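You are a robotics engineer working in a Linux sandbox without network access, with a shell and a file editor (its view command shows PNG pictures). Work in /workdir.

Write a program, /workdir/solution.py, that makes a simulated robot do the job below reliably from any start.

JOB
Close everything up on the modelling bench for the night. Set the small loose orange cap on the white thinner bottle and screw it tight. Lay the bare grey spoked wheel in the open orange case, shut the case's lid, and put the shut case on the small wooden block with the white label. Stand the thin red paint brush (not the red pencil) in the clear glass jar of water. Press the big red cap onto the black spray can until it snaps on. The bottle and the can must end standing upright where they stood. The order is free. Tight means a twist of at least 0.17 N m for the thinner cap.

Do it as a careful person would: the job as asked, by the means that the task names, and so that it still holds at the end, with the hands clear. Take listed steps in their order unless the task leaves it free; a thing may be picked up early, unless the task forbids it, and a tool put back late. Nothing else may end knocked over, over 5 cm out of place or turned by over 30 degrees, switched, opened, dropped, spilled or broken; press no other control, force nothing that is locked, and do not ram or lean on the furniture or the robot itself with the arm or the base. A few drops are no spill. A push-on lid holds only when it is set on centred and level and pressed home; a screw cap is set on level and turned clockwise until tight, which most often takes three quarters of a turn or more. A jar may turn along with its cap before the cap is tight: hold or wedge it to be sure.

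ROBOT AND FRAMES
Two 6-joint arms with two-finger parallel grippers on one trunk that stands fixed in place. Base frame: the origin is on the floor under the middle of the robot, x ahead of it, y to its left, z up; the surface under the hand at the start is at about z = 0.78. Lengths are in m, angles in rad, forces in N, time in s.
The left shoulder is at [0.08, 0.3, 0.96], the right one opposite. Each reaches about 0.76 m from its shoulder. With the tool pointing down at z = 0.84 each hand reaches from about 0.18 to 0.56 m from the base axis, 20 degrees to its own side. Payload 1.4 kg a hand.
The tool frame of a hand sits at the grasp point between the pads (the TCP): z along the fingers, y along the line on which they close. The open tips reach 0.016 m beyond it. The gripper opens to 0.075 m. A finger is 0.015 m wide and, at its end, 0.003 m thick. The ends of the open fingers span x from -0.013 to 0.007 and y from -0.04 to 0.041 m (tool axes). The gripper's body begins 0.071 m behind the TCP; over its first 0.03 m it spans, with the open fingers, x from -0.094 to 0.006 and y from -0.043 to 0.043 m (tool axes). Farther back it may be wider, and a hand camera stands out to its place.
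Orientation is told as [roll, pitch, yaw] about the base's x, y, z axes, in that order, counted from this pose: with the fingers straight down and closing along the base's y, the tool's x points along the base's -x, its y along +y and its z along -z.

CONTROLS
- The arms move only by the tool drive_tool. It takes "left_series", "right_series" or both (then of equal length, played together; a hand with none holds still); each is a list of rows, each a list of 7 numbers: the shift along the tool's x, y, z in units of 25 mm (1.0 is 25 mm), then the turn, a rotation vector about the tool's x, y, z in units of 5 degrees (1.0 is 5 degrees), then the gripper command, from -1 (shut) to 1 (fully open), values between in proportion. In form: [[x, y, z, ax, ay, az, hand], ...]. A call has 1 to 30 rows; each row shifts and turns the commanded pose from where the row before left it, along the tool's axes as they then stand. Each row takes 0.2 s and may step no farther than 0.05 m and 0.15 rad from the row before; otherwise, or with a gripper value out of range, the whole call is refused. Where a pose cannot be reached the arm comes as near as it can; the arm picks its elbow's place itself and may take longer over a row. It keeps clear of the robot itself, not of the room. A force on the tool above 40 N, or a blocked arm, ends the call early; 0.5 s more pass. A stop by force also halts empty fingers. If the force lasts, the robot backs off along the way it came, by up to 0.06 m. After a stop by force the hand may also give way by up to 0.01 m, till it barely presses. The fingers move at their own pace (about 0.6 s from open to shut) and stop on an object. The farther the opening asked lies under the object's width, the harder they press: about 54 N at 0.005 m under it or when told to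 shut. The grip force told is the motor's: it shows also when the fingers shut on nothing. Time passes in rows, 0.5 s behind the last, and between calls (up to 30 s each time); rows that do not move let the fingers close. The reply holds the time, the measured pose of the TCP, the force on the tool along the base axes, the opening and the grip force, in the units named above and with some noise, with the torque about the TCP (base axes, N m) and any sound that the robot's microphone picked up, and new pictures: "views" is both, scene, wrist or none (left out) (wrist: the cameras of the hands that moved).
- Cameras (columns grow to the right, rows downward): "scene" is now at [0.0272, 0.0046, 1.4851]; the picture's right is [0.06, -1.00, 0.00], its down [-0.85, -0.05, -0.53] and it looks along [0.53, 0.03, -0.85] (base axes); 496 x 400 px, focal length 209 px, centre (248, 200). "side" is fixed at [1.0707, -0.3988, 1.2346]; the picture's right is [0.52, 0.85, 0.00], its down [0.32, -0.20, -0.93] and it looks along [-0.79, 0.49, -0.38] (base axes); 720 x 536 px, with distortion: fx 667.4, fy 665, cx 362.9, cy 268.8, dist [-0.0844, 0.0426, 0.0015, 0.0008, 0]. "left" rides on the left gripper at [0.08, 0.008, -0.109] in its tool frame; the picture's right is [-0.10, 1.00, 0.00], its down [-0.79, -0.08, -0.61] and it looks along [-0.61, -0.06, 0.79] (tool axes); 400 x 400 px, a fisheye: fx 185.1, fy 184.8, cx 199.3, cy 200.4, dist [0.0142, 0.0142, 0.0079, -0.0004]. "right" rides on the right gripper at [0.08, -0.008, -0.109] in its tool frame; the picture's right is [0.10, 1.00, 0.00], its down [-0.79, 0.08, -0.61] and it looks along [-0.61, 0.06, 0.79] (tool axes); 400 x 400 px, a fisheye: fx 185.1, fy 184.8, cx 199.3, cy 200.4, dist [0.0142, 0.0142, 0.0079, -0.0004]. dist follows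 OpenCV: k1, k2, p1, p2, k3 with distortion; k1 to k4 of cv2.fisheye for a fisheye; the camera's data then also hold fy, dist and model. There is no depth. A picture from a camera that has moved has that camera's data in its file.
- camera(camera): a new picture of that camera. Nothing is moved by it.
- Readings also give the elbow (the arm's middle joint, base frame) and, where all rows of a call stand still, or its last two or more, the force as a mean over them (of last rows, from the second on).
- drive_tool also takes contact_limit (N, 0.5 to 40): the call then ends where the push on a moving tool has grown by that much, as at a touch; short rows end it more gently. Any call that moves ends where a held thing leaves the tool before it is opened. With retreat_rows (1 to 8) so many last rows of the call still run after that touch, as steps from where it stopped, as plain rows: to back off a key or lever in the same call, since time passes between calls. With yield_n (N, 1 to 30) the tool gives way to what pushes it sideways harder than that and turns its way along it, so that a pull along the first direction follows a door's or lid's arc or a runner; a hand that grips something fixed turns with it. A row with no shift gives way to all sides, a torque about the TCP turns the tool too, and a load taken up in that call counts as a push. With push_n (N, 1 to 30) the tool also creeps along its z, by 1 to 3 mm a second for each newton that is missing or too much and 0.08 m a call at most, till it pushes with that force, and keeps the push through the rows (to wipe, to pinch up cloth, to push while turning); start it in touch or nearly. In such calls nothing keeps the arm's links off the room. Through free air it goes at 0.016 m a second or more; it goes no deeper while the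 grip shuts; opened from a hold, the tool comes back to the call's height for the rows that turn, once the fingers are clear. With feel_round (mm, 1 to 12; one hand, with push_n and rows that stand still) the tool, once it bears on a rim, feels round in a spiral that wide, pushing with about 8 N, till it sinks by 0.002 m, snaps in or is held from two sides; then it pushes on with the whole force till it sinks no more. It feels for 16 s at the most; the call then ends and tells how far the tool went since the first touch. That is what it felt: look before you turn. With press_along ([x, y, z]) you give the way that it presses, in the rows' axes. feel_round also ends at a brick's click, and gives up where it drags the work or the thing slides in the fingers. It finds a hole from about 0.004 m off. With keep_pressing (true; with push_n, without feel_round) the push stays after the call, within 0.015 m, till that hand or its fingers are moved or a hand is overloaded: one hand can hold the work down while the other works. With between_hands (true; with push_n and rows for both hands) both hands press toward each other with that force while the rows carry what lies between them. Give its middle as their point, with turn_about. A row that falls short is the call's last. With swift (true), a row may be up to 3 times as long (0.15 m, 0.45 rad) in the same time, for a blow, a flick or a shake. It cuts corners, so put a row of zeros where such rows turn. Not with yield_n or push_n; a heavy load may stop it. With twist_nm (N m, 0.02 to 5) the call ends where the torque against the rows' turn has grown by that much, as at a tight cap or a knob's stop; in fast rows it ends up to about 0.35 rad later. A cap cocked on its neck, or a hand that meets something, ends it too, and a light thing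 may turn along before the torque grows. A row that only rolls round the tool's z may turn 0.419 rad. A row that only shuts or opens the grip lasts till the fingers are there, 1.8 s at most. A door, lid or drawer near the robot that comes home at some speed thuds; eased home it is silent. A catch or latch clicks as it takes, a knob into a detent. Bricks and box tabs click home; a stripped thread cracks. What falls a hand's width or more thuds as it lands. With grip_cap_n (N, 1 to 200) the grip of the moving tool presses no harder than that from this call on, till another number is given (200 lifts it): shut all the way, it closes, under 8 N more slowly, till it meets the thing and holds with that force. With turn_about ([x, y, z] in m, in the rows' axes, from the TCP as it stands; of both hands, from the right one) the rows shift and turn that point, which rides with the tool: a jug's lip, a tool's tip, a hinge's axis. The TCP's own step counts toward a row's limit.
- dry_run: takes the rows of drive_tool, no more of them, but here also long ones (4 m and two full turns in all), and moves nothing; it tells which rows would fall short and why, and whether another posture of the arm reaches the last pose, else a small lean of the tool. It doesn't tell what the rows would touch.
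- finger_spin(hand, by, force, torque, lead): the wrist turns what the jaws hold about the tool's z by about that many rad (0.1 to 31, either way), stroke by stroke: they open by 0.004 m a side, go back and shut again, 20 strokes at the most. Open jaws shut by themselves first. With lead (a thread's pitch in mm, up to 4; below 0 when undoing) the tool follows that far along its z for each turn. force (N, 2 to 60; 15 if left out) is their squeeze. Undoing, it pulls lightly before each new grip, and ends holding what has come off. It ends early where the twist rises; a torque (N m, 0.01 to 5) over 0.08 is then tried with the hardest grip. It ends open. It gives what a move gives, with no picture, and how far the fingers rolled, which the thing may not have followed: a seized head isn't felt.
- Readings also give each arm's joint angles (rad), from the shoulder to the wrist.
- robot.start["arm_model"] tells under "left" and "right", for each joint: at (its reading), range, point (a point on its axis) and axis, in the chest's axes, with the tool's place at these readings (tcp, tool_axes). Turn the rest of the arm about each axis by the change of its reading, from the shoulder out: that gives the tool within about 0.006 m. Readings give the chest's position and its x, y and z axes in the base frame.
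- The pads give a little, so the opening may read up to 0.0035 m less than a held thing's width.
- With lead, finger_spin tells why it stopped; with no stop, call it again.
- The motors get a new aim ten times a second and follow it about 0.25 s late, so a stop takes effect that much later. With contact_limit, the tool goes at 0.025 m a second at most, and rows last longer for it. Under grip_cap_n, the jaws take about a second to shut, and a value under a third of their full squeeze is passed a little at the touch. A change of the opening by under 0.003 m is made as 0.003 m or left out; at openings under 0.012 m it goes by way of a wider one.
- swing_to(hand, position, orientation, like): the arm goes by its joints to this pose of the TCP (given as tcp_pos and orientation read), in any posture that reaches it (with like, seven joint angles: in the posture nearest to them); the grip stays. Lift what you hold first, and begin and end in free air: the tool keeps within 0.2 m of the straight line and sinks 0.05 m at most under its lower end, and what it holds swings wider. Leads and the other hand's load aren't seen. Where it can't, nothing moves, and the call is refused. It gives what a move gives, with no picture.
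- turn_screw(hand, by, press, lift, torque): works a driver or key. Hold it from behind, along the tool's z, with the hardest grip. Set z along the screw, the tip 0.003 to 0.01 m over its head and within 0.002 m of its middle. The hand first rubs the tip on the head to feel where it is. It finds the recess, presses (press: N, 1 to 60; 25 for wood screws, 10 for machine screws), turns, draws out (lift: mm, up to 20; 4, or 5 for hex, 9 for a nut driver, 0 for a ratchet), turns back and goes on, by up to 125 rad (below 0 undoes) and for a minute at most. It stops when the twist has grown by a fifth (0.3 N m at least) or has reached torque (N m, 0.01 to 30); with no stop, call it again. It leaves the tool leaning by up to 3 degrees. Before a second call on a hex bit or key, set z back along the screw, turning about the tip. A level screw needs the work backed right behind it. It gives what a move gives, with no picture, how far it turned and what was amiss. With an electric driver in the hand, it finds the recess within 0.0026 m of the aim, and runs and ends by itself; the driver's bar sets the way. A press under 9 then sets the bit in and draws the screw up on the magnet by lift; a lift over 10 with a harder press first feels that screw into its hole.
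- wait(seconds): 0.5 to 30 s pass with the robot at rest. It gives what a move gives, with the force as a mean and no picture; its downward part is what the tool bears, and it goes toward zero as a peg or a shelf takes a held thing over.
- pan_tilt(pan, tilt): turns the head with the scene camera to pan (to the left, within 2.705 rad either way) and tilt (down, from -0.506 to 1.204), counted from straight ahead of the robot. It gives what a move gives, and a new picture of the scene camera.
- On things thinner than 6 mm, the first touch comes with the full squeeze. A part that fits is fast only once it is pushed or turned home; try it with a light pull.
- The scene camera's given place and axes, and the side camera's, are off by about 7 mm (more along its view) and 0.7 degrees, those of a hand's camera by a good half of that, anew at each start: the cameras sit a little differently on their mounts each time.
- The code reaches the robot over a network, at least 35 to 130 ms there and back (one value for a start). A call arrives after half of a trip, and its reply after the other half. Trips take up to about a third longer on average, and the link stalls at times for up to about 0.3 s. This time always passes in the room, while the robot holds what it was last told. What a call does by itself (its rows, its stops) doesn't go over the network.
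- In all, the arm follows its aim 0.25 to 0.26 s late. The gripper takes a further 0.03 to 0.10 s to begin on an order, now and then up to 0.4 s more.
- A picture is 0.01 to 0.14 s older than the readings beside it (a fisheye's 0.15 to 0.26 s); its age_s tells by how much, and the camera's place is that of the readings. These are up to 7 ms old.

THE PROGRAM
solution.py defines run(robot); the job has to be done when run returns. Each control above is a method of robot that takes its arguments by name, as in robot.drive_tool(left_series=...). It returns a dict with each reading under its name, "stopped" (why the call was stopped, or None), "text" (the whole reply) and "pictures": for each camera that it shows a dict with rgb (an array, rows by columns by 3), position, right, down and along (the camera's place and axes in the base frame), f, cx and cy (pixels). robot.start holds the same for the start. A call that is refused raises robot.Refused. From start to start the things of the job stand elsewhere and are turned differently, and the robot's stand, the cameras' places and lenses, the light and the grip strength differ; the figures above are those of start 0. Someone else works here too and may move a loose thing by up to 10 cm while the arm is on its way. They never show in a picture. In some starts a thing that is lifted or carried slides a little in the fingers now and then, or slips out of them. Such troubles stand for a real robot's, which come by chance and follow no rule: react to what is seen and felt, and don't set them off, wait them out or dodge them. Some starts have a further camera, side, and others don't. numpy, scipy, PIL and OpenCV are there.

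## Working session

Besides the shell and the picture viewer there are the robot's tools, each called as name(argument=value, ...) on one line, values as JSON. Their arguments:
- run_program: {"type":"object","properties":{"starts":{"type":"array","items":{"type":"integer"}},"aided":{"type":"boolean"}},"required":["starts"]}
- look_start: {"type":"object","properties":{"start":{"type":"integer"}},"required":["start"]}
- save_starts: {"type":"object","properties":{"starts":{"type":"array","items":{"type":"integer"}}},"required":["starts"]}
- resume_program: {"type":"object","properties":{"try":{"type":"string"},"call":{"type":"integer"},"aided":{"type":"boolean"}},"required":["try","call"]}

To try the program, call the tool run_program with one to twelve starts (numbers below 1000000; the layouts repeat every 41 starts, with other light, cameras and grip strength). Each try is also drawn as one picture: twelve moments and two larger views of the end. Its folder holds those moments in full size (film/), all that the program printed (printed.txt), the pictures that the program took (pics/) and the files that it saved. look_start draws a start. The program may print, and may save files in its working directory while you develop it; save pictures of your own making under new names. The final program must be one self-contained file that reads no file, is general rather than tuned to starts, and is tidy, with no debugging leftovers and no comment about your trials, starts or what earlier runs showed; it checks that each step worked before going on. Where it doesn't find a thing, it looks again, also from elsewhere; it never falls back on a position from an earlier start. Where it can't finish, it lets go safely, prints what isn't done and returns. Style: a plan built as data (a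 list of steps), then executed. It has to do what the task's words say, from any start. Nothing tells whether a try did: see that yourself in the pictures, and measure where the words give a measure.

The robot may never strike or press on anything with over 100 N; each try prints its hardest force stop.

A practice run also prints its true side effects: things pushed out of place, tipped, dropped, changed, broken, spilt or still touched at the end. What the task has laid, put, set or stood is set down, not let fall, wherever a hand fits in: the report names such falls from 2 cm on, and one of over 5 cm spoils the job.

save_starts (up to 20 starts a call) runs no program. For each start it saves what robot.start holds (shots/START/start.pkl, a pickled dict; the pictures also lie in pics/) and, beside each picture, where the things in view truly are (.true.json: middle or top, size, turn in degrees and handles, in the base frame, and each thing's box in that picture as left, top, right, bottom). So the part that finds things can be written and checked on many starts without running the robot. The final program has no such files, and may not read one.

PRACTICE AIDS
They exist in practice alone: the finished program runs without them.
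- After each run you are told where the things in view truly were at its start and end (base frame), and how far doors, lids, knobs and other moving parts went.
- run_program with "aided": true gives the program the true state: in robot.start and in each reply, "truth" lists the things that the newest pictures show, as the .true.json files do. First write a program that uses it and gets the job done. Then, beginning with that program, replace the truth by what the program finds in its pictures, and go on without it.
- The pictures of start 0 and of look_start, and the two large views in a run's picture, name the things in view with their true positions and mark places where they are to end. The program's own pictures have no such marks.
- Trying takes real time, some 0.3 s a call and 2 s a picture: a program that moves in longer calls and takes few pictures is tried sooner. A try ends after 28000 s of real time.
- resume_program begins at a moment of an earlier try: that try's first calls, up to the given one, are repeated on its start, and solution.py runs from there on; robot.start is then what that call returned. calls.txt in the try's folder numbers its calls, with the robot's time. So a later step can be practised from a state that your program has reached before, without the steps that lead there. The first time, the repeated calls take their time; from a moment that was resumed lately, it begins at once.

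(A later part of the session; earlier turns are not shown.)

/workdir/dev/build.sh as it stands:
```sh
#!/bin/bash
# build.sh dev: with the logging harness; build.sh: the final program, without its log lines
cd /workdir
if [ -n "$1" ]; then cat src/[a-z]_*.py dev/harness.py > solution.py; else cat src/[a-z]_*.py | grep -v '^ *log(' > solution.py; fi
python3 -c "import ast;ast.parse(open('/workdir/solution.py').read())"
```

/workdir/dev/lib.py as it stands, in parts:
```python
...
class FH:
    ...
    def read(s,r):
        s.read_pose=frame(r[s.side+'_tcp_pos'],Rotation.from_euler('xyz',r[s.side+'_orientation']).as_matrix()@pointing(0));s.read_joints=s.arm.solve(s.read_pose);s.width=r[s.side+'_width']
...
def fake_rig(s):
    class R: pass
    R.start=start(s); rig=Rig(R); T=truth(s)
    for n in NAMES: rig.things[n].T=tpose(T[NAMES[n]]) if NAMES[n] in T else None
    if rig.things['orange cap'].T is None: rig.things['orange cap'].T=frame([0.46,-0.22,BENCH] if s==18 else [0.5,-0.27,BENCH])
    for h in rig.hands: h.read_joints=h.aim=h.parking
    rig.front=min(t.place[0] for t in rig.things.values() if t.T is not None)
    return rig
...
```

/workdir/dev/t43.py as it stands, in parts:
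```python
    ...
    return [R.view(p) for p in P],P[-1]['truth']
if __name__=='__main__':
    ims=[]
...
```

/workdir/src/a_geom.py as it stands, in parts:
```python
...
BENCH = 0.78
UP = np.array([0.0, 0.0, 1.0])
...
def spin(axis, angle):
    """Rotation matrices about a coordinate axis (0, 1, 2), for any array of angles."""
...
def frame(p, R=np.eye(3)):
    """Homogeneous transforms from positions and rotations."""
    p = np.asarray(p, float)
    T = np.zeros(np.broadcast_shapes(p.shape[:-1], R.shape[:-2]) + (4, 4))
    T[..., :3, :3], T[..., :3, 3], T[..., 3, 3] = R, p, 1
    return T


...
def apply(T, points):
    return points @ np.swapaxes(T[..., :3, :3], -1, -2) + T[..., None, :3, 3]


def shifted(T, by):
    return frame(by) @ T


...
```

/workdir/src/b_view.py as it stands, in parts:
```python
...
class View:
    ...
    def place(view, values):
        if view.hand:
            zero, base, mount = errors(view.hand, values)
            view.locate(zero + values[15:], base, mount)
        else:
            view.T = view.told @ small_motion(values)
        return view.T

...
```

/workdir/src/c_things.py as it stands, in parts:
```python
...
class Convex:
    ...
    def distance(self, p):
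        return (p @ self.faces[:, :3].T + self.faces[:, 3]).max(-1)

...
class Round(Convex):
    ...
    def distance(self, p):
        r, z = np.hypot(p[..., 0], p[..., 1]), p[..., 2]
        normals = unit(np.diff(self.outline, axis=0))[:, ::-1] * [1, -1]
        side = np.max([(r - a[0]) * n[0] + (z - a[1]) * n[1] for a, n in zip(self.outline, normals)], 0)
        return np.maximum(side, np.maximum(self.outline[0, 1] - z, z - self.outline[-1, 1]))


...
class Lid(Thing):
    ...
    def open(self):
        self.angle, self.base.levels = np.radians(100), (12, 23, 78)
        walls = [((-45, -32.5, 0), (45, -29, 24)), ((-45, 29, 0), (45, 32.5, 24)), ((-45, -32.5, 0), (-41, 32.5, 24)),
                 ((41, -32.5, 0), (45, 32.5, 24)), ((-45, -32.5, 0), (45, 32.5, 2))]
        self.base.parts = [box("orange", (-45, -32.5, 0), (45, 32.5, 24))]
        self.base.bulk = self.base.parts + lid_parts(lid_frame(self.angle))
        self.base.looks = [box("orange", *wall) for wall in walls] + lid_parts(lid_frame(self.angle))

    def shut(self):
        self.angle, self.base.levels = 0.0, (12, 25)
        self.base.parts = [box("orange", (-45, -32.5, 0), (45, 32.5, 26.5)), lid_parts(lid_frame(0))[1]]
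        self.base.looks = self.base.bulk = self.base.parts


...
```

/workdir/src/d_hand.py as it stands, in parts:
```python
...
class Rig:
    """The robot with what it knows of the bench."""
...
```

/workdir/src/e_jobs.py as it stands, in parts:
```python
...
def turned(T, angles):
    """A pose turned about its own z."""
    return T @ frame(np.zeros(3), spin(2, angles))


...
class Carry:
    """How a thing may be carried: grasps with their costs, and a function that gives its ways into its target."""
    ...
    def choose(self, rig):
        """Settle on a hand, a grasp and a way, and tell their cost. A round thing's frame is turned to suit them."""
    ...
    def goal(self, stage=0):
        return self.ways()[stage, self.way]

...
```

```bash
cd /workdir && cat src/d_hand.py
```

```text
# ---------------------------------------------------------------- the hands

OPEN = 0.075
PLAY = np.radians([0.25, 0.55, 0.35, 0.22, 0.25, 0.25])     # by which friction makes each joint trail
STIFFNESS = np.array([80, 80, 80, 10, 10, 10])              # of the joints, in N m per rad
DROOP = np.radians([0, 0.15, 0, 0, 0, 0])
CAMERA_BALLS = np.array([(0.083, 0, -0.113, 0.021), (0.05, 0, -0.117, 0.013),
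                         (0.025, 0, -0.119, 0.013), (0, 0, -0.12, 0.013)])
DETOURS = sorted((np.array([x, y, z, 0, 0, yaw])
                  for x in (0, -0.04, 0.04, -0.08) for y in (0, -0.04, 0.04, -0.08, 0.08)
                  for z in (0, 0.03, 0.06, 0.1, 0.14) for yaw in (0, -0.6, 0.6, np.pi)),
                 key=lambda detour: np.abs(detour) @ [1, 1, 4, 0, 0, 0.05])

# Postures of the left hand for the survey (x, y, z, yaw, tilt, sway); the right hand mirrors them.
SURVEY = [(0.36, 0.32, 1.02, 0, 8, 0), (0.30, 0.45, 1.02, 25, 5, 0), (0.30, 0.30, 1.02, 60, 0, 0),
          (0.30, 0.30, 1.03, 0, 30, 0), (0.45, 0.30, 1.03, 0, 20, -25), (0.50, 0.25, 1.05, -15, 35, 0),
          (0.42, 0.20, 1.04, -45, 25, 0), (0.33, 0.18, 1.02, -90, 0, -10), (0.27, 0.20, 1.00, -20, 0, 0)]


class Trouble(Exception):
    """A step did not go as planned."""


class NoWay(Trouble):
    """The arm has no room or no reach for something."""


def check(holds, complaint):
    if not holds:
        raise Trouble(complaint)


@functools.cache
def gripper_points(width, spacing=0.009):
    """Points on the edges of the gripper, the fingers first."""
    points = []
    for part in gripper_parts(width)[2:]:
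        for a, b in ((0, 4), (1, 5), (2, 6), (3, 7), (0, 2), (1, 3)):
            points.append(np.linspace(part[a], part[b], int(np.linalg.norm(part[a] - part[b]) / spacing) + 2)[:-1])
    for part in gripper_parts(width)[:2]:
        points.append(box_edges((part[-1] - part[0]) / 2, 0.02) + part.mean(0))
    return np.unique(np.concatenate(points).round(5), axis=0)


class Hand:
    """One arm with its gripper. Joint angles are as the robot reads them, poses are as they truly are."""

    def __init__(self, robot, side):
        self.robot, self.side = robot, side
        self.sign = 1 if side == "left" else -1
        self.arm = Arm(robot.start, side)
        self.zero, self.base, self.mount = np.zeros(6), np.zeros(3), np.eye(4)
        self.read(robot.start)
        self.rest = self.aim = self.read_joints
        self.parking = self.arm.solve(frame([0.25, 0.58 * self.sign, 1.02], pointing(self.sign, 0.2)))
        self.shunned = []                     # postures in which the arm was stopped
        self.opening = OPEN
        self.balance = np.ones(3)
        self.load, self.trail = None, []      # what it holds, and the postures that it has come through since

    def take(self, thing, middle):
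        """Note that the fingers hold a thing, whose origin lies so far along their line from their middle."""
        self.load, self.source, self.held_width = thing, thing.T, self.width
        self.hold = inverse(self.pose) @ thing.T
        self.hold[1, 3] = middle
        self.first_hold, self.trail = self.hold, []

    @property
    def cargo(self):
        """Points of the held thing, in the tool's frame."""
        return apply(self.hold, self.load.outline) if self.load else None

    def read(self, reply):
        R = Rotation.from_euler("xyz", reply[self.side + "_orientation"]).as_matrix() @ pointing(0)
        self.read_pose = frame(reply[self.side + "_tcp_pos"], R)
        self.read_joints = self.arm.solve(self.read_pose)
        self.width = reply[self.side + "_width"]
        self.force = np.array(reply.get(self.side + "_mean force", reply[self.side + "_force"]))
        self.torque = np.array(reply[self.side + "_torque"])

    @property
    def pose(self):
        return self.pose_at(self.read_joints)

    def pose_at(self, q):
        return shifted(self.arm.forward(q + self.zero), self.base)

    def joints_for(self, T):
        return self.arm.solve(shifted(T, -self.base)) - self.zero

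    def slack(self, T):
        return self.arm.slack(self.joints_for(T))

    def mirrored(self, x, y, z, *angles):
        """This hand's pose for a posture that is given for the left one, with yaw, tilt and sway in degrees."""
        yaw, tilt, sway = np.radians(angles)
        return frame([x, y * self.sign, z], pointing(yaw * self.sign, tilt) @ spin(0, sway * self.sign))

    def raised(self, q, by):
        """A posture with the shoulder and the elbow turned up."""
        low, high = self.arm.limits.T
        return np.clip(q + by * np.array([0, -1, -0.5, 0.5, 0, 0]), low + 0.1, high - 0.1)

    @property
    def parked(self):
        return np.abs(self.read_joints - self.parking).max() < 0.1

    def balls(self, q):
        """The tool's pose, and the middles and radii of balls that fill the arm and the camera."""
        T, links = self.arm.links(q + self.zero)
        middles = [links[..., k, :] * (1 - s) + links[..., k + 1, :] * s for k in (0, 1) for s in np.arange(6) / 6]
        middles = np.concatenate([np.stack(middles, -2), links[..., 2:, :], apply(T, CAMERA_BALLS[:, :3])], -2)
        return shifted(T, self.base), middles + self.base, np.r_[[0.04] * 12, 0.047, 0.042, 0.044, CAMERA_BALLS[:, 3]]

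    def body(self, q, width, load=None):
        """Middles and radii of balls for the whole arm: its gripper and the points of a load are balls of no size."""
        T, middles, radii = self.balls(q)
        points = np.concatenate([gripper_points(round(width, 3))] + ([] if load is None else [load]))
        return np.concatenate([middles, apply(T, points)], -2), np.r_[radii, np.zeros(len(points))]

    def distance(self, points, q, width):
        """How far points are from this arm in a posture."""
        T, middles, radii = self.balls(q)
        squares = (points ** 2).sum(-1)[..., None] - 2 * points @ middles.T + (middles ** 2).sum(-1)
        room = (np.sqrt(np.abs(squares)) - radii).min(-1)
        local = (points - T[:3, 3]) @ T[:3, :3]
        near = np.linalg.norm(local - [-0.04, 0, -0.06], axis=-1) < 0.2
        if near.any():
            room[near] = np.min([room[near]] + [Convex(part).distance(local[near]) for part in gripper_parts(width)], 0)
        return room

    def leading(self, path):
        """Aims that take the joints along a path: ahead of them by their play."""
        lead, aims = self.aim + DROOP - self.read_joints, []
        for step, q in zip(np.diff([self.read_joints, *path], axis=0), path):
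            lead = np.clip(lead + 2 * step, -PLAY, PLAY)
            aims.append(q + lead - DROOP)
        return aims

    def give(self, q, force, point):
        """By how much the aim must lie beyond a posture for a point of the tool to exert a force."""
        places = apply(self.arm.forward(np.vstack([q, q + 1e-5 * np.eye(6)])), point[None])[:, 0]
        return (places[1:] - places[0]) @ force / 1e-5 / STIFFNESS

    def nudging(self, goal):
        """An aim that pushes the joints that are off their goal and leaves the others slack."""
        lead, miss = self.aim + DROOP - self.read_joints, goal - self.read_joints
        pushed = goal + np.sign(miss) * np.clip(np.sign(miss) * lead, 0.75 * PLAY, 2.5 * PLAY)
        eased = self.read_joints + lead - np.clip(0.6 * lead, -0.6 * PLAY, 0.6 * PLAY)
        return np.where(np.abs(miss) > np.radians(0.08), pushed, eased) - DROOP

    def rows(self, aims):
        """Rows for drive_tool that lead the command through these aims."""
        T = self.arm.forward([self.aim, *aims])
        self.aim = aims[-1]
        D = inverse(T[:-1]) @ T[1:]
        grip = np.full(len(D), 2 * self.opening / OPEN - 1)
        return np.c_[D[:, :3, 3] / 0.025, rotvec(D[:, :3, :3]) / np.radians(5), grip].round(6)

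    def paced(self, corners, stride=0.035):
        """A path through joint angles, cut into steps that one row can make."""
        if not np.isfinite(corners).all():
            raise NoWay("the %s arm does not reach there" % self.side)
        path = [self.read_joints]
        for q in corners:
            T = self.arm.forward(np.linspace(path[-1], q, 11))
            need = max(max(d / stride, a / (3.2 * stride)) for d, a in map(gap, T, T[1:]))
            path += list(np.linspace(path[-1], q, int(10 * need) + 2)[1:])
        return np.array(path[1:])

    def straight(self, T, stride=0.012):
        """The path of the joints for a straight move of the tool."""
        distance, angle = gap(self.pose, T)
        path = self.joints_for(between(self.pose, T, int(max(distance, angle / 5) / stride) + 1))
        if self.arm.slack(path).min() < -0.06:
            raise NoWay("the %s arm does not reach there" % self.side)
        return np.clip(path, *self.arm.limits.T)


class Rig:
    """The robot with what it knows of the bench."""

    def __init__(self, robot):
        self.robot = robot
        self.hands = [Hand(robot, side) for side in HANDS]
        self.things = job_things()
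        self.head_mount, self.head_balance = np.eye(4), np.ones(3)
        self.heard, self.last_seen = "", {}
        self.front = None                     # how near to the robot the bench is known to come
        self.chance = np.random.default_rng(0)

    def other(self, hand):
        return self.hands[hand is self.hands[0]]

    def note(self, reply):
        self.heard += str(reply.get("heard", ""))
        for hand in self.hands:
            hand.read(reply)
            if hand.load:
                hand.load.T = hand.pose @ hand.hold
        return reply

    def check_loads(self):
        for hand in self.hands:
            if hand.load and hand.width < 0.4 * hand.held_width:
                thing, hand.load = hand.load, None
                self.last_seen[thing], thing.T = thing.T, None
                raise Trouble("the %s has slipped out" % thing.name)

    def command(self, aims, rest=0, views="none", expect="torque grew", **options):
        """Lead the hands' commands through their aims together. Any stop but the expected one is trouble."""
        count = max(map(len, aims.values())) + rest
        ways = {hand: np.array([hand.aim, *way] + [way[-1]] * (count - len(way))) for hand, way in aims.items()}
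        if not np.isfinite(list(ways.values())).all():
            raise NoWay("an arm does not reach there")
        poses = [hand.arm.forward(way) for hand, way in ways.items()]
        cuts = np.max([[int(max(d / 0.042, a / 0.135)) + 1 for d, a in map(gap, T, T[1:])] for T in poses], 0)
        series = {}
        for hand, way in ways.items():
            steps = [np.linspace(a, b, n + 1)[1:] for a, b, n in zip(way, way[1:], cuts)]
            series[hand.side + "_series"] = hand.rows(np.vstack(steps))
        count = cuts.sum()
        for part in np.array_split(np.arange(count), -(-count // 30)):
            last = part[-1] == count - 1
            reply = self.note(self.robot.drive_tool(**{key: rows[part].tolist() for key, rows in series.items()},
                                                    views=views if last else "none", **options))
            stop, short = reply["stopped"] or "", "".join(reply[key] for key in reply if "out of reach" in key)
            if stop or short:
                for hand in aims:
                    hand.aim = hand.read_joints
                if expect in stop or last and not stop and "would meet" not in short:
                    break
                if "left the tool" not in stop:
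                    for hand in aims:
                        hand.shunned.append(hand.read_joints)
                raise Trouble(stop or short)
            self.check_loads()
        return reply

    def drive(self, paths, free=False, **options):
        """Move hands along paths of their joints.
        Where they miss, they touch something; in free air, the command has drifted from the aim."""
        far = {hand: np.abs(path[-1] - hand.read_joints) > 8 * PLAY for hand, path in paths.items()}
        aims = {hand: hand.leading(path) for hand, path in paths.items()}
        reply = self.command(aims, **options)
        for hand, path in paths.items():
            miss = hand.read_joints - path[-1]
            slight = np.clip(miss, -2 * PLAY, 2 * PLAY)
            log('   miss', np.degrees(miss).round(1)) if free and np.abs(miss / PLAY).max() > 4 else None
            if not reply["stopped"]:
                hand.aim = (aims[hand][-1] + miss - slight if free else hand.aim) + 0.4 * far[hand] * slight
        return reply

    def stay(self, hand, rows, **options):
        return self.command({hand: [hand.aim] * rows}, **options)

    def slide(self, hand, T, stride=0.012, **options):
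        return self.drive({hand: hand.straight(T, stride)}, **options)

    def settle(self, hand, T, within=0.0012, tries=4):
        """Nudge the tool until it stands where it should."""
        for _ in range(tries):
            distance, angle = gap(hand.pose, T)
            if distance < within and angle < 10 * within:
                break
            if distance > 0.006 or angle > 0.04:
                self.slide(hand, T, rest=1)
            else:
                self.command({hand: [hand.nudging(hand.joints_for(T))]}, rest=1)

    def press(self, hand, T, point, before, after, rest=2):
        """Let the force with which a point of the tool pushes down at the pose T change slowly."""
        q = hand.joints_for(T)
        forces = np.linspace(before, after, int(abs(after - before) / 4) + 2)[1:]
        aims = [q + hand.give(q, -UP * force, point) for force in forces]
        return self.command({hand: aims}, rest=rest, expect="blocked")

    def grip(self, hand, opening, force=200, **options):
        hand.opening = float(np.clip(opening, 0, OPEN))
        return self.stay(hand, 3, grip_cap_n=force, **options)

    # ------------------------------------------------------------ free ways

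    def clearances(self, hand, q, width, load=None, ignore=(), floor=BENCH):
        """How far the arm keeps from a level, the other arm, the trunk and each thing (last axis), for each posture."""
        middles, radii = hand.body(q, width, load)
        other = self.other(hand)
        # The robot guards its trunk by its readings.
        as_read = apply(hand.arm.forward(q) @ inverse(hand.pose_at(q)), middles)
        rooms = [middles[..., 2] - floor, other.distance(middles, other.read_joints, other.width) - 0.02,
                 np.where(np.arange(len(radii)) < 9, 1.0, trunk_distance(as_read))]
        rooms += [thing.distance(middles) for thing in self.things.values() if thing.T is not None
                  and thing not in ignore and not (hand.load and hand.load in (thing, thing.base))]
        return np.stack([(room - radii).min(-1) for room in rooms], -1)

    def free(self, hand, way, floor, margin):
        """Whether a way keeps a margin to everything, as far as its ends allow."""
        def room(q):
            return self.clearances(hand, q, max(hand.width, hand.opening), hand.cargo, floor=floor)

        tips = hand.pose_at(way)[:, None, :3, 3]
        needs = [end - 0.003 + 0.15 * np.linalg.norm(tips - tips[k], axis=-1)
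                 for k, end in zip((0, -1), room(way[[0, -1]]))]
        need = np.minimum(np.min(needs, 0), margin)
        return all((room(way[k::4]) >= need[k::4]).all() for k in range(min(4, len(way))))

    def route(self, hand, goal):
        """Corners of a free way in joint space, high over everything that is low."""
        here = hand.read_joints
        ways = [[goal]]
        for by in (0.1, 0.2, 0.35, 0.5, 0.7):
            ways += [[hand.raised((here + goal) / 2, by), goal], [hand.raised(here, by), hand.raised(goal, by), goal]]
        for spread in np.linspace(0.1, 0.6, 120):
            ways.append([hand.raised(q + self.chance.normal(0, spread / 2, 6), spread) for q in (here, goal)] + [goal])
        for corners in ways:
            stops = np.array([here, *corners])
            way = np.vstack([np.linspace(a, b, int(np.abs(b - a).max() / 0.05) + 3) for a, b in zip(stops, stops[1:])])
            if hand.arm.slack(stops[1:]).min() > 0 and self.free(hand, way, BENCH + 0.05, 0.03):
                return corners
        raise NoWay("no free way for the %s arm" % hand.side)

    def travel(self, hand, T):
        goal = hand.joints_for(T)
        if hand.arm.slack(goal) < 0:
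            raise NoWay("the %s arm does not reach there" % hand.side)
        corners = hand.load and self.level_route(hand, T) or self.route(hand, goal)
        log('   route', len(corners), 'level' * (len(corners) == 8)) if hand.load else None
        hand.trail += [hand.read_joints, *corners[:-1]]
        self.drive({hand: hand.paced(corners)}, free=True)

    def level_route(self, hand, T):
        """Postures of a free way that lifts and tilts the tool no more than it must, if there is one."""
        middle = between(hand.pose, T, 2)[0]
        for detour in DETOURS:
            corner = moved(middle, detour)
            way = hand.joints_for(np.array([hand.pose, *between(hand.pose, corner, 12), *between(corner, T, 12)]))
            smooth = hand.arm.slack(way[1:]).min() > 0.01 and np.abs(np.diff(way, axis=0)).max() < 0.3
            if smooth and self.free(hand, way, BENCH, 0.02):
                return list(way[3::3])
        return None

    def park(self, hand):
        if not hand.parked:
            self.drive({hand: hand.paced(self.route(hand, hand.parking))}, free=True)

    # ------------------------------------------------------------ looking

    def wrist_view(self, hand):
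        return View(self.stay(hand, 2, views="wrist")["pictures"][hand.side], hand)

    def blockers(self, thing, hand=None):
        """The shapes that may hide a thing, with their poses."""
        shapes = [(other.looks, other.T) for other in self.things.values()
                  if other is not thing and other.T is not None]
        if hand:
            other = self.other(hand)
            shapes.append(([Convex(part) for part in gripper_parts(other.width)], other.pose))
        return shapes

    def known(self, thing):
        return [other for other in self.things.values()
                if other.T is not None and other.looks and thing not in (other, other.base)]

    def look(self, hand, *things):
        """Take a picture and bring the poses of these things up to date. Tells whether all of them showed in it."""
        view = self.wrist_view(hand)
        return all([self.follow_load(hand, view) if thing is hand.load else self.follow(thing, view)
                    for thing in things])

    def follow(self, thing, view):
        others = self.blockers(thing, view.hand)
        fit = fit_standing(thing, thing.T, [view], others)
        if fit.length < 40:
            return False
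        if fit.support < 0.8 * thing.plain and not thing.base:
            found = Overlay([view], self.known(thing), thing.place, 0.13).find(thing, others)
            needed = max(0.45, thing.plain * (0.9 if fit.support > 0.45 * thing.plain else 0.65))
            if found.support > max(needed, fit.support + 0.15) and found.length > 0.4 * fit.length:
                fit = found
        check(fit.support > (0.3 if thing.base else 0.45) * thing.plain, "the %s is not where it was" % thing.name)
        if fit.support > 0.6 * thing.plain and not (thing.faint and near(fit.T, thing.T)):
            thing.T = fit.T
        if thing.base and thing.base.round:
            # A cap shows more plainly than what it is on.
            thing.base.T = frame(np.r_[thing.place[:2], BENCH])
        return True

    def follow_load(self, hand, view):
        """A held thing keeps its first hold, unless the picture clearly shows that it has slid or swung."""
        thing, guess, axes = hand.load, hand.pose @ hand.first_hold, hand.pose[:3, :3]
        lever = guess[:3, 3] - apply(hand.pose, np.array([[-0.003, 0, 0.01]]))[0]
        others, fits = self.blockers(thing), []
        if hidden(view.eye, apply(guess, thing.outline), others).mean() > 0.5:
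            return False
        for shift, swing in ((0.002, 0.025), (0.006, 0.2)):
            turns = axes * [0.015, swing, 0.015]
            freedom = np.block([[axes * [shift, 0.0015, shift], np.cross(turns.T, lever).T], [np.zeros((3, 3)), turns]])
            fits.append(Fit(thing.gripped(hand.width), guess, freedom, [view], others))
        slid = fits[1].support > fits[0].support + 0.1
        fit = fits[int(slid)]
        if fit.length < 25:
            return False
        check(fit.support > 0.4 * thing.plain, "the %s does not sit right in the fingers" % thing.name)
        thing.T, hand.hold = fit.T, inverse(hand.pose) @ fit.T
        if slid:
            hand.first_hold = hand.hold
        return True

    def seated(self, thing):
        """Whether a thing is on what it is to go on."""
        name, height, play = SEATS[thing.name]
        if thing.T is None or self.things[name].T is None:
            return False
        offset = thing.place - self.things[name].place
        return np.linalg.norm(offset[:2]) < play and abs(offset[2] - height) < 0.008

    def lid_shows(self, T, views):
        """Whether an open lid shows on the case at T."""
        case = self.things["case"]
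        freedom = np.diag([0.002] * 3 + [0.06] * 3)
        fit = Fit(lid_parts(), T @ lid_frame(np.radians(100)), freedom, views, self.blockers(case))
        log('   open lid %.2f/%d' % (fit.support, fit.length))
        return fit.worth > 0.42

    def locate(self, thing, last, views):
        """The best fit of a thing: on the bench near where it was last, on its seat, or else anywhere."""
        others, thing.T = self.blockers(thing), last
        fits = []
        if last is not None:
            fits += [Overlay(views, self.known(thing), thing.place, 0.2).find(thing, others),
                     fit_standing(thing, last, views, others)]
            if thing.name in SEATS:
                name, height, _ = SEATS[thing.name]
                places = [np.r_[T[:2, 3], BENCH + height] for T in (last, self.things[name].T) if T is not None]
                fits += [fit_standing(thing, frame(place, last[:3, :3]), views, others) for place in places]
        if not any(fit.worth > 0.8 * thing.plain for fit in fits):
            fits.append(Overlay(views, self.known(thing)).find(thing, others))
        return max(fits, key=lambda fit: fit.worth)

    def take_stock(self, views):
        """Find every thing anew, and what it is on. What has been made fast on a thing goes along with it."""
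        case, lid, wheel = (self.things[name] for name in ("case", "lid", "wheel"))
        for thing in self.things.values():
            if thing.T is not None:
                self.last_seen[thing] = thing.T
        sought = [thing for thing in self.things.values() if thing.looks and not thing.fast]
        for thing in sought:
            thing.T = None
        for again in (False, True):
            for thing in sought:
                if again and thing.T is not None and thing.name not in ("red cap", "case", "can", "orange cap"):
                    continue
                if thing is case:
                    lid.open()
                fit = self.locate(thing, self.last_seen.get(thing), views)
                if thing is case and case in self.last_seen and not self.lid_shows(fit.T, views):
                    lid.shut()
                    fit = self.locate(case, self.last_seen[case], views)
                thing.T = fit.T if fit.worth > 0.75 * thing.plain else None
        for thing in self.things.values():
            if thing.fast and thing.round and thing.T is not None and thing.base.T is not None:
                thing.T = shifted(thing.base.T, UP * SEATS[thing.name][1])
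            elif thing in sought and thing.name in SEATS:
                thing.base = self.things[SEATS[thing.name][0]] if self.seated(thing) else None
        if wheel.fast and lid.angle:
            wheel.fast = False
            self.take_stock(views)

    def line_up(self, hand, goal, things, within=0.002):
        """Bring the tool to a pose that depends on where things are, looking at them from there."""
        self.slide(hand, goal(), 0.008)
        for _ in range(3):
            self.settle(hand, goal(), 0.6 * within)
            self.look(hand, *things)
            distance, angle = gap(hand.pose, goal())
            check(distance < 0.03 and angle < 0.5, "the %s is not where it was" % things[-1].name)
            if distance < within:
                return
        self.settle(hand, goal(), 0.6 * within)
        check(gap(hand.pose, goal())[0] < 0.007, "the %s hand does not get to the %s" % (hand.side, things[-1].name))

    def head_view(self):
        view = View(self.note(self.robot.pan_tilt(pan=0.0, tilt=1.0))["pictures"]["scene"])
        view.T, view.balance = view.told @ self.head_mount, self.head_balance
        return view

    def survey(self):
        """Lift both hands, take pictures from many postures and calibrate the arms on them."""
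        for height in (0.94, 1.03):
            paths = {}
            for hand in self.hands:
                tilts = np.radians(np.arange(0, 60, 3))
                poses = frame(np.r_[hand.pose[:2, 3], height], pointing(hand.read_joints[0], tilts))
                paths[hand] = hand.paced([hand.joints_for(poses[np.argmax(hand.slack(poses) > 0.05)])])
            self.drive(paths)
        views = []
        for posture in SURVEY:
            paths = {hand: hand.paced([hand.joints_for(hand.mirrored(*posture))]) for hand in self.hands}
            reply = self.drive(paths, free=True, rest=3, views="wrist")
            views += [View(reply["pictures"][hand.side], hand) for hand in self.hands]
        self.drive({hand: hand.paced([hand.parking]) for hand in self.hands}, free=True)
        views.append(self.head_view())
        self.head_mount = calibrate(self.hands, views)
        for hand in self.hands:
            own = [view for view in views if view.hand is hand]
            hand.balance[:] = white_balance(own)
            for view in own:
                view.mask_gripper()
        self.head_balance[:] = white_balance(views[-1:])
        return views

    def tour(self):
        """Pictures of the bench from postures about those of the survey, as far as there is room for them."""
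        views = []
        for hand in self.hands:
            changes = self.chance.normal([0, 0, 0.02, 0, 8.6, 0], [0.025, 0.025, 0, 10, 3, 3], (6, 6))
            for posture in np.array(SURVEY[:1] + SURVEY[3:8]) + changes:
                T = hand.mirrored(*posture)
                q = hand.joints_for(T)
                if hand.arm.slack(q) > 0.03 and self.clearances(hand, q, hand.width, hand.cargo).min() > 0.025:
                    with contextlib.suppress(NoWay):
                        self.travel(hand, T)
                        views.append(self.wrist_view(hand))
            with contextlib.suppress(NoWay):
                self.park(hand)
        return views + [self.head_view()]
```

```bash
cd /workdir && cat src/c_things.py; cat dev/lib.py; cat dev/sum.py
```

```text
# ---------------------------------------------------------------- the things

class Convex:
    """The convex hull of some points, of one colour, with marks along its edges."""

    def __init__(self, points, colour=None):
        self.points, self.colour = points, colour
        self.hull = ConvexHull(points)
        self.faces = np.unique(self.hull.equations.round(5), axis=0)

    def distance(self, p):
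        return (p @ self.faces[:, :3].T + self.faces[:, 3]).max(-1)

    def edges(self):
        """For each mark: its place, the stretch of edge that it stands for, and the normals of the two faces there."""
        marks, normals = [], self.hull.equations[:, :3]
        for i, neighbours in enumerate(self.hull.neighbors):
            for k, j in enumerate(neighbours):
                if i < j and normals[i] @ normals[j] < 0.9999:
                    a, b = self.points[np.delete(self.hull.simplices[i], k)]
                    count = int(np.linalg.norm(b - a) / 0.003) + 1
                    marks += [(a + (b - a) * (n + 0.5) / count, (b - a) / count, normals[i], normals[j])
                              for n in range(count)]
        return np.swapaxes(marks, 0, 1)

    def hides(self, eye, points):
        """Whether it lies between the eye and each point."""
        start, end = (p @ self.faces[:, :3].T + self.faces[:, 3] + 0.0003 for p in (eye, points))
        crossing = start / np.where(start == end, 1e-12, start - end)
        enters = np.where(start > end, crossing, 0).max(-1)
        leaves = np.where(start < end, crossing, 1).min(-1)
        return np.maximum(enters, 0) < np.minimum(leaves, 1)


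class Round(Convex):
    """A turned shape, from its outline of (radius, height) in millimetres."""

    def __init__(self, colour, *outline):
        self.outline = np.array(outline) / 1000
        angles = np.linspace(0, 2 * np.pi, 36, endpoint=False)
        super().__init__(np.array([(r * np.cos(a), r * np.sin(a), z) for r, z in self.outline for a in angles]), colour)

    def distance(self, p):
        r, z = np.hypot(p[..., 0], p[..., 1]), p[..., 2]
        normals = unit(np.diff(self.outline, axis=0))[:, ::-1] * [1, -1]
        side = np.max([(r - a[0]) * n[0] + (z - a[1]) * n[1] for a, n in zip(self.outline, normals)], 0)
        return np.maximum(side, np.maximum(self.outline[0, 1] - z, z - self.outline[-1, 1]))


def box(colour, low, high, T=np.eye(4)):
    """A box from two corners in millimetres, placed by T."""
    low, high = np.array(low) / 1000, np.array(high) / 1000
    return Convex(apply(T, box_edges((high - low) / 2) + (low + high) / 2), colour)


def rod(colour, *outline):
    """A thin thing that lies along x, from its outline of (x, radius) in millimetres."""
    xs = np.r_[np.arange(outline[0][0], outline[-1][0], 12), outline[-1][0]]
    radii = np.interp(xs, *np.transpose(outline))
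    return Convex(np.array([(x, r * np.cos(a), 2.5 + r * np.sin(a))
                            for x, r in zip(xs, radii) for a in np.arange(9) * np.pi / 4.5]) / 1000, colour)


def box_edges(half, spacing=0.012):
    corners = box_corners(-half, half)
    return np.concatenate([np.linspace(a, b, int(np.linalg.norm(a - b) / spacing) + 2)
                           for k, a in enumerate(corners) for b in corners[k + 1:] if (a != b).sum() == 1])


HINGE = np.array([0.0, 0.034, 0.024])


def lid_frame(angle):
    """The case's lid in the case's frame: the origin on the hinge, the free edge toward -y."""
    return frame(HINGE, spin(0, -angle))


def lid_parts(T=np.eye(4)):
    return [box("orange", (-45, -66.5, 0), (45, 0, 2.5), T), box("orange", (-12, -73, 0), (12, -66, 2.5), T)]


class Thing:
    """A thing of the job. T is its pose, with the origin in the middle of its foot; None while it is not known."""

    def __init__(self, name, parts, levels, plain, width=0.0):
        self.name, self.parts, self.width = name, parts, width
        self.plain = plain                    # how much of its outline commonly shows
        self.base = None                      # what it has been put on or in
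        self.fast = False                     # whether it has been made fast there
        self.levels = levels                  # heights in millimetres at which it is sought
        self.looks = self.bulk = parts        # its shape as it shows from near, and from afar
        self.round = isinstance(parts[0], Round)
        self.home = None                      # where it has to be brought back to
        self.faint = False                    # whether one picture of it is too vague to better what many have told
        self.T = None

    @property
    def place(self):
        return self.T[:3, 3]

    @property
    def points(self):
        return np.concatenate([part.points for part in self.parts])

    @property
    def outline(self):
        """Few points that mark out all of it."""
        return np.concatenate([part.points[::1 + len(part.points) // 30] for part in self.bulk])

    def gripped(self, width):
        """How it looks between the fingers: a thin cap gives."""
        give = (width + 0.001) / np.ptp(self.points[:, 1])
        if self.round and 0.85 < give < 0.98:
            return [Convex(part.points * [1, give, 1], part.colour) for part in self.looks]
        return self.looks

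    def distance(self, points):
        local = (points - self.place) @ self.T[:3, :3]
        return np.min([part.distance(local) for part in self.parts], 0)


class Lid(Thing):
    """The case's lid while it stands open. Once shut, it counts as a part of the case."""

    def __init__(self, case):
        self.name, self.parts, self.looks, self.base, self.fast = "lid", lid_parts(), [], case, False
        self.open()

    @property
    def T(self):
        return self.base.T @ lid_frame(self.angle) if self.angle and self.base.T is not None else None

    def open(self):
        self.angle, self.base.levels = np.radians(100), (12, 23, 78)
        walls = [((-45, -32.5, 0), (45, -29, 24)), ((-45, 29, 0), (45, 32.5, 24)), ((-45, -32.5, 0), (-41, 32.5, 24)),
                 ((41, -32.5, 0), (45, 32.5, 24)), ((-45, -32.5, 0), (45, 32.5, 2))]
        self.base.parts = [box("orange", (-45, -32.5, 0), (45, 32.5, 24))]
        self.base.bulk = self.base.parts + lid_parts(lid_frame(self.angle))
        self.base.looks = [box("orange", *wall) for wall in walls] + lid_parts(lid_frame(self.angle))

    def shut(self):
        self.angle, self.base.levels = 0.0, (12, 25)
        self.base.parts = [box("orange", (-45, -32.5, 0), (45, 32.5, 26.5)), lid_parts(lid_frame(0))[1]]
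        self.base.looks = self.base.bulk = self.base.parts


def job_things():
    case = Thing("case", [box("orange", (-45, -32.5, 0), (45, 32.5, 24))], (), 0.62, 0.064)
    bottle = [Round("dull", (20, 0), (22, 4), (22, 84), (10.5, 103)), Round("dull", (10, 103), (10, 115.5))]
    can = Thing("can", [Round("dull", (29, 0), (31.5, 6), (31.5, 14)),
                        Round("dull", (31.5, 14), (31.5, 147.5)),
                        Round("dull", (31, 147.5), (26, 155), (20.5, 162), (13.5, 167)),
                        Round("dull", (8, 167), (8, 179))], (12, 78, 110, 145), 0.42)
    can.faint = True
    jar = Thing("jar", [Round(None, (33, 0), (33, 65), (30, 78))], (8, 22, 36), 0.45)
    jar.looks = jar.bulk = [Round("olive", (31, 4), (31, 37))]          # of the jar, only the water shows
    wheel = Thing("wheel", [Round("grey", (24.7, 0.5), (27, 3.5), (27.7, 7), (27, 10.5), (24.7, 13), (21, 14))],
                  (8,), 0.92, 0.055)
    wheel.looks = [Round("grey", (25.4, 3.9), (27, 4.8), (28, 7.3), (27, 9.8), (25.4, 10.7))]           # its rim
    return {thing.name: thing for thing in (
        Thing("red cap", [Round("red", (32.6, 0), (32.1, 46), (31, 49), (28.5, 51))], (12, 45), 0.85, 0.060),
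        case, Lid(case),
        can,
        Thing("orange cap", [Round("orange", (12.7, 0), (12.7, 14))], (12,), 0.78, 0.025),
        wheel,
        Thing("bottle", bottle, (12, 45, 78, 110), 0.45, 0.043),
        Thing("block", [box("pale", (-50, -70, 0), (50, 70, 18))], (17,), 0.4),
        Thing("brush", [rod("red", (-85, 1.3), (0, 2.3), (55, 2.3)), rod("grey", (55, 2.2), (78, 1.5), (86, 0.6))],
              (2.5,), 0.52, 0.0032),
        jar)}


# What each thing is to go on, how high its foot then is over that thing's, and how far off its middle it may be.
SEATS = {"orange cap": ("bottle", 0.107, 0.008), "red cap": ("can", 0.148, 0.010),
         "wheel": ("case", 0.002, 0.018), "case": ("block", 0.018, 0.025)}


def trunk_distance(points):
    """How far points are from the robot's own beam and shoulders, with the margin that it keeps to them."""
    x, y, z = np.moveaxis(points, -1, 0)
    beam = np.maximum(x - 0.165, z - 0.875)
    shoulders = np.maximum(np.hypot(x - 0.06, np.abs(y) - 0.3) - 0.07, z - 1.03)
    return np.minimum(beam, shoulders)
import os;os.environ['OPENBLAS_NUM_THREADS']='1'
import sys,pickle,glob,time,json
src=''.join(open(f).read() for f in sorted(glob.glob('/workdir/src/[a-e]_*.py')))
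exec(compile(src,'SRC','exec'))
def log(*a,**k): pass
np.set_printoptions(precision=2,suppress=True,linewidth=200)
class FH:
    def __init__(s,start,side):
        s.side=side;s.arm=Arm(start,side);s.zero=np.zeros(6);s.mount=np.eye(4);s.base=np.zeros(3);s.read(start);s.rest=s.read_joints
    def read(s,r):
        s.read_pose=frame(r[s.side+'_tcp_pos'],Rotation.from_euler('xyz',r[s.side+'_orientation']).as_matrix()@pointing(0));s.read_joints=s.arm.solve(s.read_pose);s.width=r[s.side+'_width']
def start(s): return pickle.load(open(f'/workdir/shots/{s%41}/start.pkl','rb'))
def truth(s):
    T={}
    for f in glob.glob(f'/workdir/shots/{s%41}/pics/*.true.json'):
        for t in json.load(open(f))['things']: T[t['name']]=t
    return T
def tile(ims,n,path='/workdir/view/a.png'):
    h=max(i.shape[0] for i in ims);w=max(i.shape[1] for i in ims)
    ims=[np.pad(i if i.ndim==3 else np.dstack([i]*3),((0,h-i.shape[0]),(0,w-i.shape[1]),(0,0))) for i in ims]
    while len(ims)%n: ims.append(ims[0]*0)
    cv2.imwrite(path,np.vstack([np.hstack(ims[i:i+n]) for i in range(0,len(ims),n)])[...,::-1])
def ortho(v,z,x0,x1,y0,y1,res):
    X,Y=np.meshgrid(np.arange(x1,x0,-res),np.arange(y1,y0,-res),indexing='ij')
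    uv=v.project(np.stack([X,Y,np.full_like(X,z)],-1))
    return v.sample(v.rgb,uv),v.sees(uv)
def ring(c,r,z,n=60):
    a=np.linspace(0,2*np.pi,n);return np.c_[c[0]+r*np.cos(a),c[1]+r*np.sin(a),np.full(n,z)]
NAMES = {'bottle': 'thinner bottle', 'orange cap': 'thinner cap', 'can': 'spray can', 'red cap': 'lid', 'wheel': 'grey spoked wheel', 'case': 'orange parts case', 'block': 'wooden display base', 'jar': 'rinsing jar', 'brush': 'red paint brush'}
def tpose(t): return frame([t['centre'][0], t['centre'][1], t['foot_top_z'][0]], spin(2, np.radians(t['yaw'])))
def fake_rig(s):
    class R: pass
    R.start=start(s); rig=Rig(R); T=truth(s)
    for n in NAMES: rig.things[n].T=tpose(T[NAMES[n]]) if NAMES[n] in T else None
    if rig.things['orange cap'].T is None: rig.things['orange cap'].T=frame([0.46,-0.22,BENCH] if s==18 else [0.5,-0.27,BENCH])
    for h in rig.hands: h.read_joints=h.aim=h.parking
    rig.front=min(t.place[0] for t in rig.things.values() if t.T is not None)
    return rig
def calls(path):
    out=[]
    with open(path+'/calls.pkl','rb') as f:
        while True:
            try: out.append(pickle.load(f))
            except EOFError: return out
def make_set(run):
    """views of a logged aided run with the truth at their time: (survey views, looks)"""
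    import re
    s=int(re.search(r'start(\d+)',run).group(1)); C=calls('/workdir/runs/'+run); c=pickle.load(open(f'/workdir/dev/x/cal{s}.pkl','rb'))
    class R: start=C[0][2]
    rig=Rig(R); rig.head_mount=c['head']
    for h in rig.hands: h.zero,h.base,h.mount=c[h.side]
    T={}; out=[]
    for i,(name,k,r,tag) in enumerate(C):
        for t in r.get('truth') or []: T[t['name']]=t
        if 'left_tcp_pos' in r and 'left_force' in r: rig.note(r)
        if i==0 or name=='camera': continue
        for cam,p in r.get('pictures',{}).items():
            if cam=='side': continue
            out.append(dict(i=i,tag=tag,cam=cam,pic=p,truth=dict(T),reply={a:b for a,b in r.items() if a not in ('pictures','truth','text')}))
    st={a:b for a,b in C[0][2].items() if a not in ('pictures',)}
    pickle.dump(dict(start=st,cal=c,shots=out),open(f'/workdir/dev/x/set_{run}.pkl','wb'))
class Set:
    def __init__(s,run):
        d=pickle.load(open(f'/workdir/dev/x/set_{run}.pkl','rb')); s.shots=d['shots']; c=d['cal']; s.run=run
        class R: start=d['start']
        s.rig=rig=Rig(R); rig.head_mount=c['head']
        for h in rig.hands: h.zero,h.base,h.mount=c[h.side]
        s.survey=[x for x in s.shots if x['tag']=='survey']; s.truth=s.survey[-1]['truth']
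    def view(s,x):
        s.rig.note(x['reply'])
        if x['cam']=='scene':
            v=View(x['pic']); v.T=v.told@s.rig.head_mount
        else: v=View(x['pic'],s.rig.hands[x['cam']=='right'])
        return v
SETS=sorted(f[len('/workdir/dev/x/set_'):-4] for f in glob.glob('/workdir/dev/x/set_*.pkl'))
def set_truth(rig,T,held=None):
    """put the rig's things where the truth has them (level things only; others None)"""
    for n in NAMES:
        t=T.get(NAMES[n]); th=rig.things[n]
        if n=='case':
            shut=T['parts case lid']['now']<5
            if shut == bool(rig.things['lid'].angle): rig.things['lid'].shut() if shut else rig.things['lid'].open()
        if t is None: th.T=None; continue
        mid={'case':0.024,'jar':0.078,'brush':0.005}.get(n,th.points[:,2].max())/2
        th.T=frame(np.array(t['centre'])-UP*mid,spin(2,np.radians(t['yaw']))) if t.get('tilt',0)<6 else None
    if not rig.things['lid'].angle: rig.things['wheel'].T=None
def balance_set(S):
    V=[(x['cam'],S.view(x)) for x in S.survey]
    S.bal={c:white_balance([v for k,v in V if k==c]) for c in ('left','right','scene')}
    for c,v in V: v.balance=S.bal[c]
    old=S.view
    def view(x): v=old(x); v.balance=S.bal[x['cam']]; return v
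    S.view=view; return [v for c,v in V]
def others_of(rig,th): return [(t.looks,t.T) for t in rig.things.values() if t is not th and t.T is not None]
def draw(v,parts,T,others=(),col=(0,255,0),half=70,scale=3,im=None,c=None):
    c=v.project(apply(T,np.vstack([p.points for p in parts]).mean(0)[None]))[0].round().astype(int).clip(0,v.rgb.shape[0]) if c is None else c
    if im is None: im=cv2.resize(np.pad(v.rgb,((half,half),(half,half),(0,0)))[c[1]:c[1]+2*half,c[0]:c[0]+2*half],None,fx=scale,fy=scale,interpolation=cv2.INTER_CUBIC)
    for m in edge_marks(parts,T,v,others,3):
        for u in (v.project(m[0])-c+half+.5)*scale-.5: cv2.circle(im,tuple(u.round().astype(int)),0,col,-1)
    return im,c
class Replay:
    """the looks of a dev run: .looks = list of dict(thing,n,side,state,kind,reply,truth); .view(l) sets the rig to that moment"""
    def __init__(s,run):
        s.run=run; C=calls('/workdir/runs/'+run); c=pickle.load(open(f'/workdir/runs/{run}/cal.pkl','rb'))
        class R: start=C[0][2]
        s.rig=rig=Rig(R); rig.head_mount=c['head']; rig.head_balance=c['head_balance']
        for h in rig.hands: h.zero,h.base,h.mount,h.balance=c[h.side]
        T={}; s.looks=[]; s.pics=[]; n=-1
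        for name,k,r,tag in C:
            if name=='follow': s.looks.append(dict(k,state=r,kind=tag,reply=last,truth=dict(T))); continue
            n+=1
            for t in r.get('truth') or []: T[t['name']]=t
            last=r
            if n: s.pics+=[dict(n=n,side=cam,reply=r,truth=dict(T),tag=tag) for cam in r.get('pictures',{}) if cam!='side']
    def view(s,l):
        rig=s.rig
        for h in rig.hands: h.load=None
        rig.note(l['reply']); st=l.get('state')
        if st:
            rig.things['lid'].open() if st['lid'] else rig.things['lid'].shut()
            for n,(T,b) in st['things'].items():
                if n!='lid': rig.things[n].T=T; rig.things[n].base=rig.things[b] if b else None
            for h,x in zip(rig.hands,st['hands']):
                if x: h.load,h.hold,h.first_hold=rig.things[x[0]],x[1],x[2]
        if l['side']=='scene':
            v=View(l['reply']['pictures']['scene']); v.T=v.told@rig.head_mount; v.balance=rig.head_balance; return v
        return View(l['reply']['pictures'][l['side']],rig.hands[l['side']=='right'])
def true_pose(th,T):
    t=T[NAMES[th.name]]; mid={'case':0.024,'jar':0.078,'brush':0.005}.get(th.name,th.points[:,2].max())/2
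    return frame(np.array(t['centre'])-UP*mid,spin(2,np.radians(t['yaw'])))
exec(open('/workdir/dev/lib.py').read())
import re
PL={t.name:t.plain for t in job_things().values() if t.looks}
for d in sorted(glob.glob('/workdir/runs/%s_start*'%sys.argv[1])):
    txt=open(d+'/log.txt').read(); C=calls(d); T={}; T0={}; ev=[]; prev={}
    for name,k,r,tag in C:
        if name=='follow': continue
        for t in r.get('truth') or []:
            T[t['name']]=t; T0.setdefault(t['name'],t)
            if t['name'] in NAMES.values() and 't' in r:
                p=np.array(t['centre']); w=min(np.linalg.norm(np.array(r[h+'_tcp_pos'])-p) for h in HANDS)
                if t['name'] in prev and not (t['name'][:9]=='thinner b' and .038<r['left_width']<.047) and np.linalg.norm(p-prev[t['name']])>0.02 and abs(p[2]-T0[t['name']]['centre'][2])<0.002 and abs(prev[t['name']][2]-p[2])<0.002: ev.append('%s moved %.0f @t%.0f'%(t['name'][:12],np.linalg.norm(p-prev[t['name']])*1e3,r['t']))
                prev[t['name']]=p
    g=lambda n: np.array(T[NAMES[n]]['centre']); mv=lambda n: np.linalg.norm(g(n)-T0[NAMES[n]]['centre'])*1e3
    tw=[round(float(np.mean(eval(','.join(m.split())))),2) for m in re.findall(r'twist \[([^\]]*)\]',txt)]
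    low={}
    for held,n,s,L in re.findall(r'= (held|) (\D+?) (?:e\[|at \[).*?sup ([\d.]+)/(\d+)',txt):
        if int(L)>=40: low[held[:1]+n]=min(low.get(held[:1]+n,9),float(s)/PL[n])
    F=max((np.linalg.norm(r[h+'_force']),i) for i,(nm,k,r,tg) in enumerate([c for c in C if c[0]!='follow']) if 'left_force' in r for h in HANDS)
    print(d.split('/')[-1],'cap z%.0f red z%.0f bottle %.0f can %.0f blk %.0f jar %.0f'%(g('orange cap')[2]*1e3,g('red cap')[2]*1e3,mv('bottle'),mv('can'),mv('block'),mv('jar')),'tw',tw[-4:],len(tw),'gap',[round(float(x),1) for x in re.findall(r'lid gap (\S+)',txt)],'lid',re.findall(r'open lid (\S+)/',txt)[-1:],'brush',re.findall(r'standing brush (\S+)',txt),'Fmax %.0f#%d'%F,{k:round(v,2) for k,v in low.items() if v<0.7},'stock',*[n+w for n,w in re.findall(r'\|(\w+)[^|(]*\(([\d.]+)\)',re.search('STOCK.*',txt)[0]) if float(w)<0.95],*ev,*re.findall(r'TROUBLE.*|CRASH|STOP (?!.*torque|.*snap).{0,60}',txt)[:4],sep=' ')
```

```bash
cd /workdir && nproc && cat > dev/t83.py <<'EOF'
# how often the planner has no way (or only a grazing one) when a loose thing has been moved
exec(open('/workdir/dev/lib.py').read())
from multiprocessing import Pool
class Stop(Exception): pass
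REC=[]
def pick(self,rig):
    c=self.choose(rig); REC.append(c)
    if self.target is not None or c==np.inf: raise Stop
    self.thing.T=self.goal()
Carry.pick=pick; Carry.bring=Carry.set_down=lambda s,r:None
def release(*a): pass
Rig.look=lambda *a:None
def prepare(s,name):
    rig=fake_rig(s); t=rig.things
    done=['orange cap','wheel','red cap','brush'].index(name)
    if done>0: t['orange cap'].T=shifted(t['bottle'].T,UP*.107); t['orange cap'].base=t['bottle']
    if done>1: t['lid'].shut(); t['wheel'].T=None; t['case'].T=turned(shifted(t['block'].T,UP*.018),np.pi/2)
    if done>2: t['red cap'].T=shifted(t['can'].T,UP*.148)
    return rig
ACT={'brush':stand_brush,'wheel':lay_wheel,'red cap':cap_can,'orange cap':set_thinner_cap}
def cost(rig,name):
    REC.clear()
    try: ACT[name](rig)
    except Stop: pass
    return list(REC)
def trial(a):
    s,name,k=a; rng=np.random.default_rng([s,k]); rig=prepare(s,name); th=rig.things[name]; T0=th.T
    for _ in range(200):
        d=rng.uniform(.04,.1); b=rng.uniform(0,7); th.T=shifted(T0,[d*np.cos(b),d*np.sin(b),0]); P=apply(th.T,th.points)
        if th.place[0]>rig.front-0.02 and all(o.distance(P).min()>0.015 for o in rig.things.values() if o is not th and o.T is not None): break
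    else: return a,None,[0]
    p=th.place.copy(); t0=time.process_time(); c=cost(rig,name)
    return a,p,c,time.process_time()-t0
if __name__=='__main__':
    if sys.argv[1]=='one':
        rig=prepare(971538%41,'brush'); rig.things['brush'].T=frame([.383,.174,BENCH],spin(2,np.radians(87))); print(971538%41,cost(rig,'brush'),rig.things['brush'].place); sys.exit()
    for name in sys.argv[2:]:
        with Pool() as P: R=P.map(trial,[(s,name,k) for s in range(40) for k in range(int(sys.argv[1]))],1)
        R=[r for r in R if r[1] is not None]; w=np.array([max(r[2]) for r in R])
        print(name,len(R),'none',(w==np.inf).sum(),'>12',((w>12)&(w<np.inf)).sum(),'8-12',((w>8)&(w<=12)).sum(),'5-8',((w>5)&(w<=8)).sum(),'two-stage',sum(len(r[2])>1 for r in R),'cpu max %.0f mean %.1f'%(max(r[3] for r in R),np.mean([r[3] for r in R])))
        for r in R:
            if max(r[2])>8: print('   ',r[0],(r[1][:2]*1e3).round(),np.round(r[2],1))
EOF
python dev/t83.py one; time python dev/t83.py 3 brush
```

```text
2
2 [np.float64(0.7574145319137777)] [0.38 0.17 0.78]
brush 120 none 1 >12 0 8-12 0 5-8 0 two-stage 19 cpu max 0 mean 0.1
    (13, 'brush', 2) [377. 133.] [inf]
real	0m9.355s
user	0m17.156s
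sys	0m0.603s
```

```bash
cd /workdir && dev/build.sh dev && wc -l solution.py
```

```text
2109 solution.py
```

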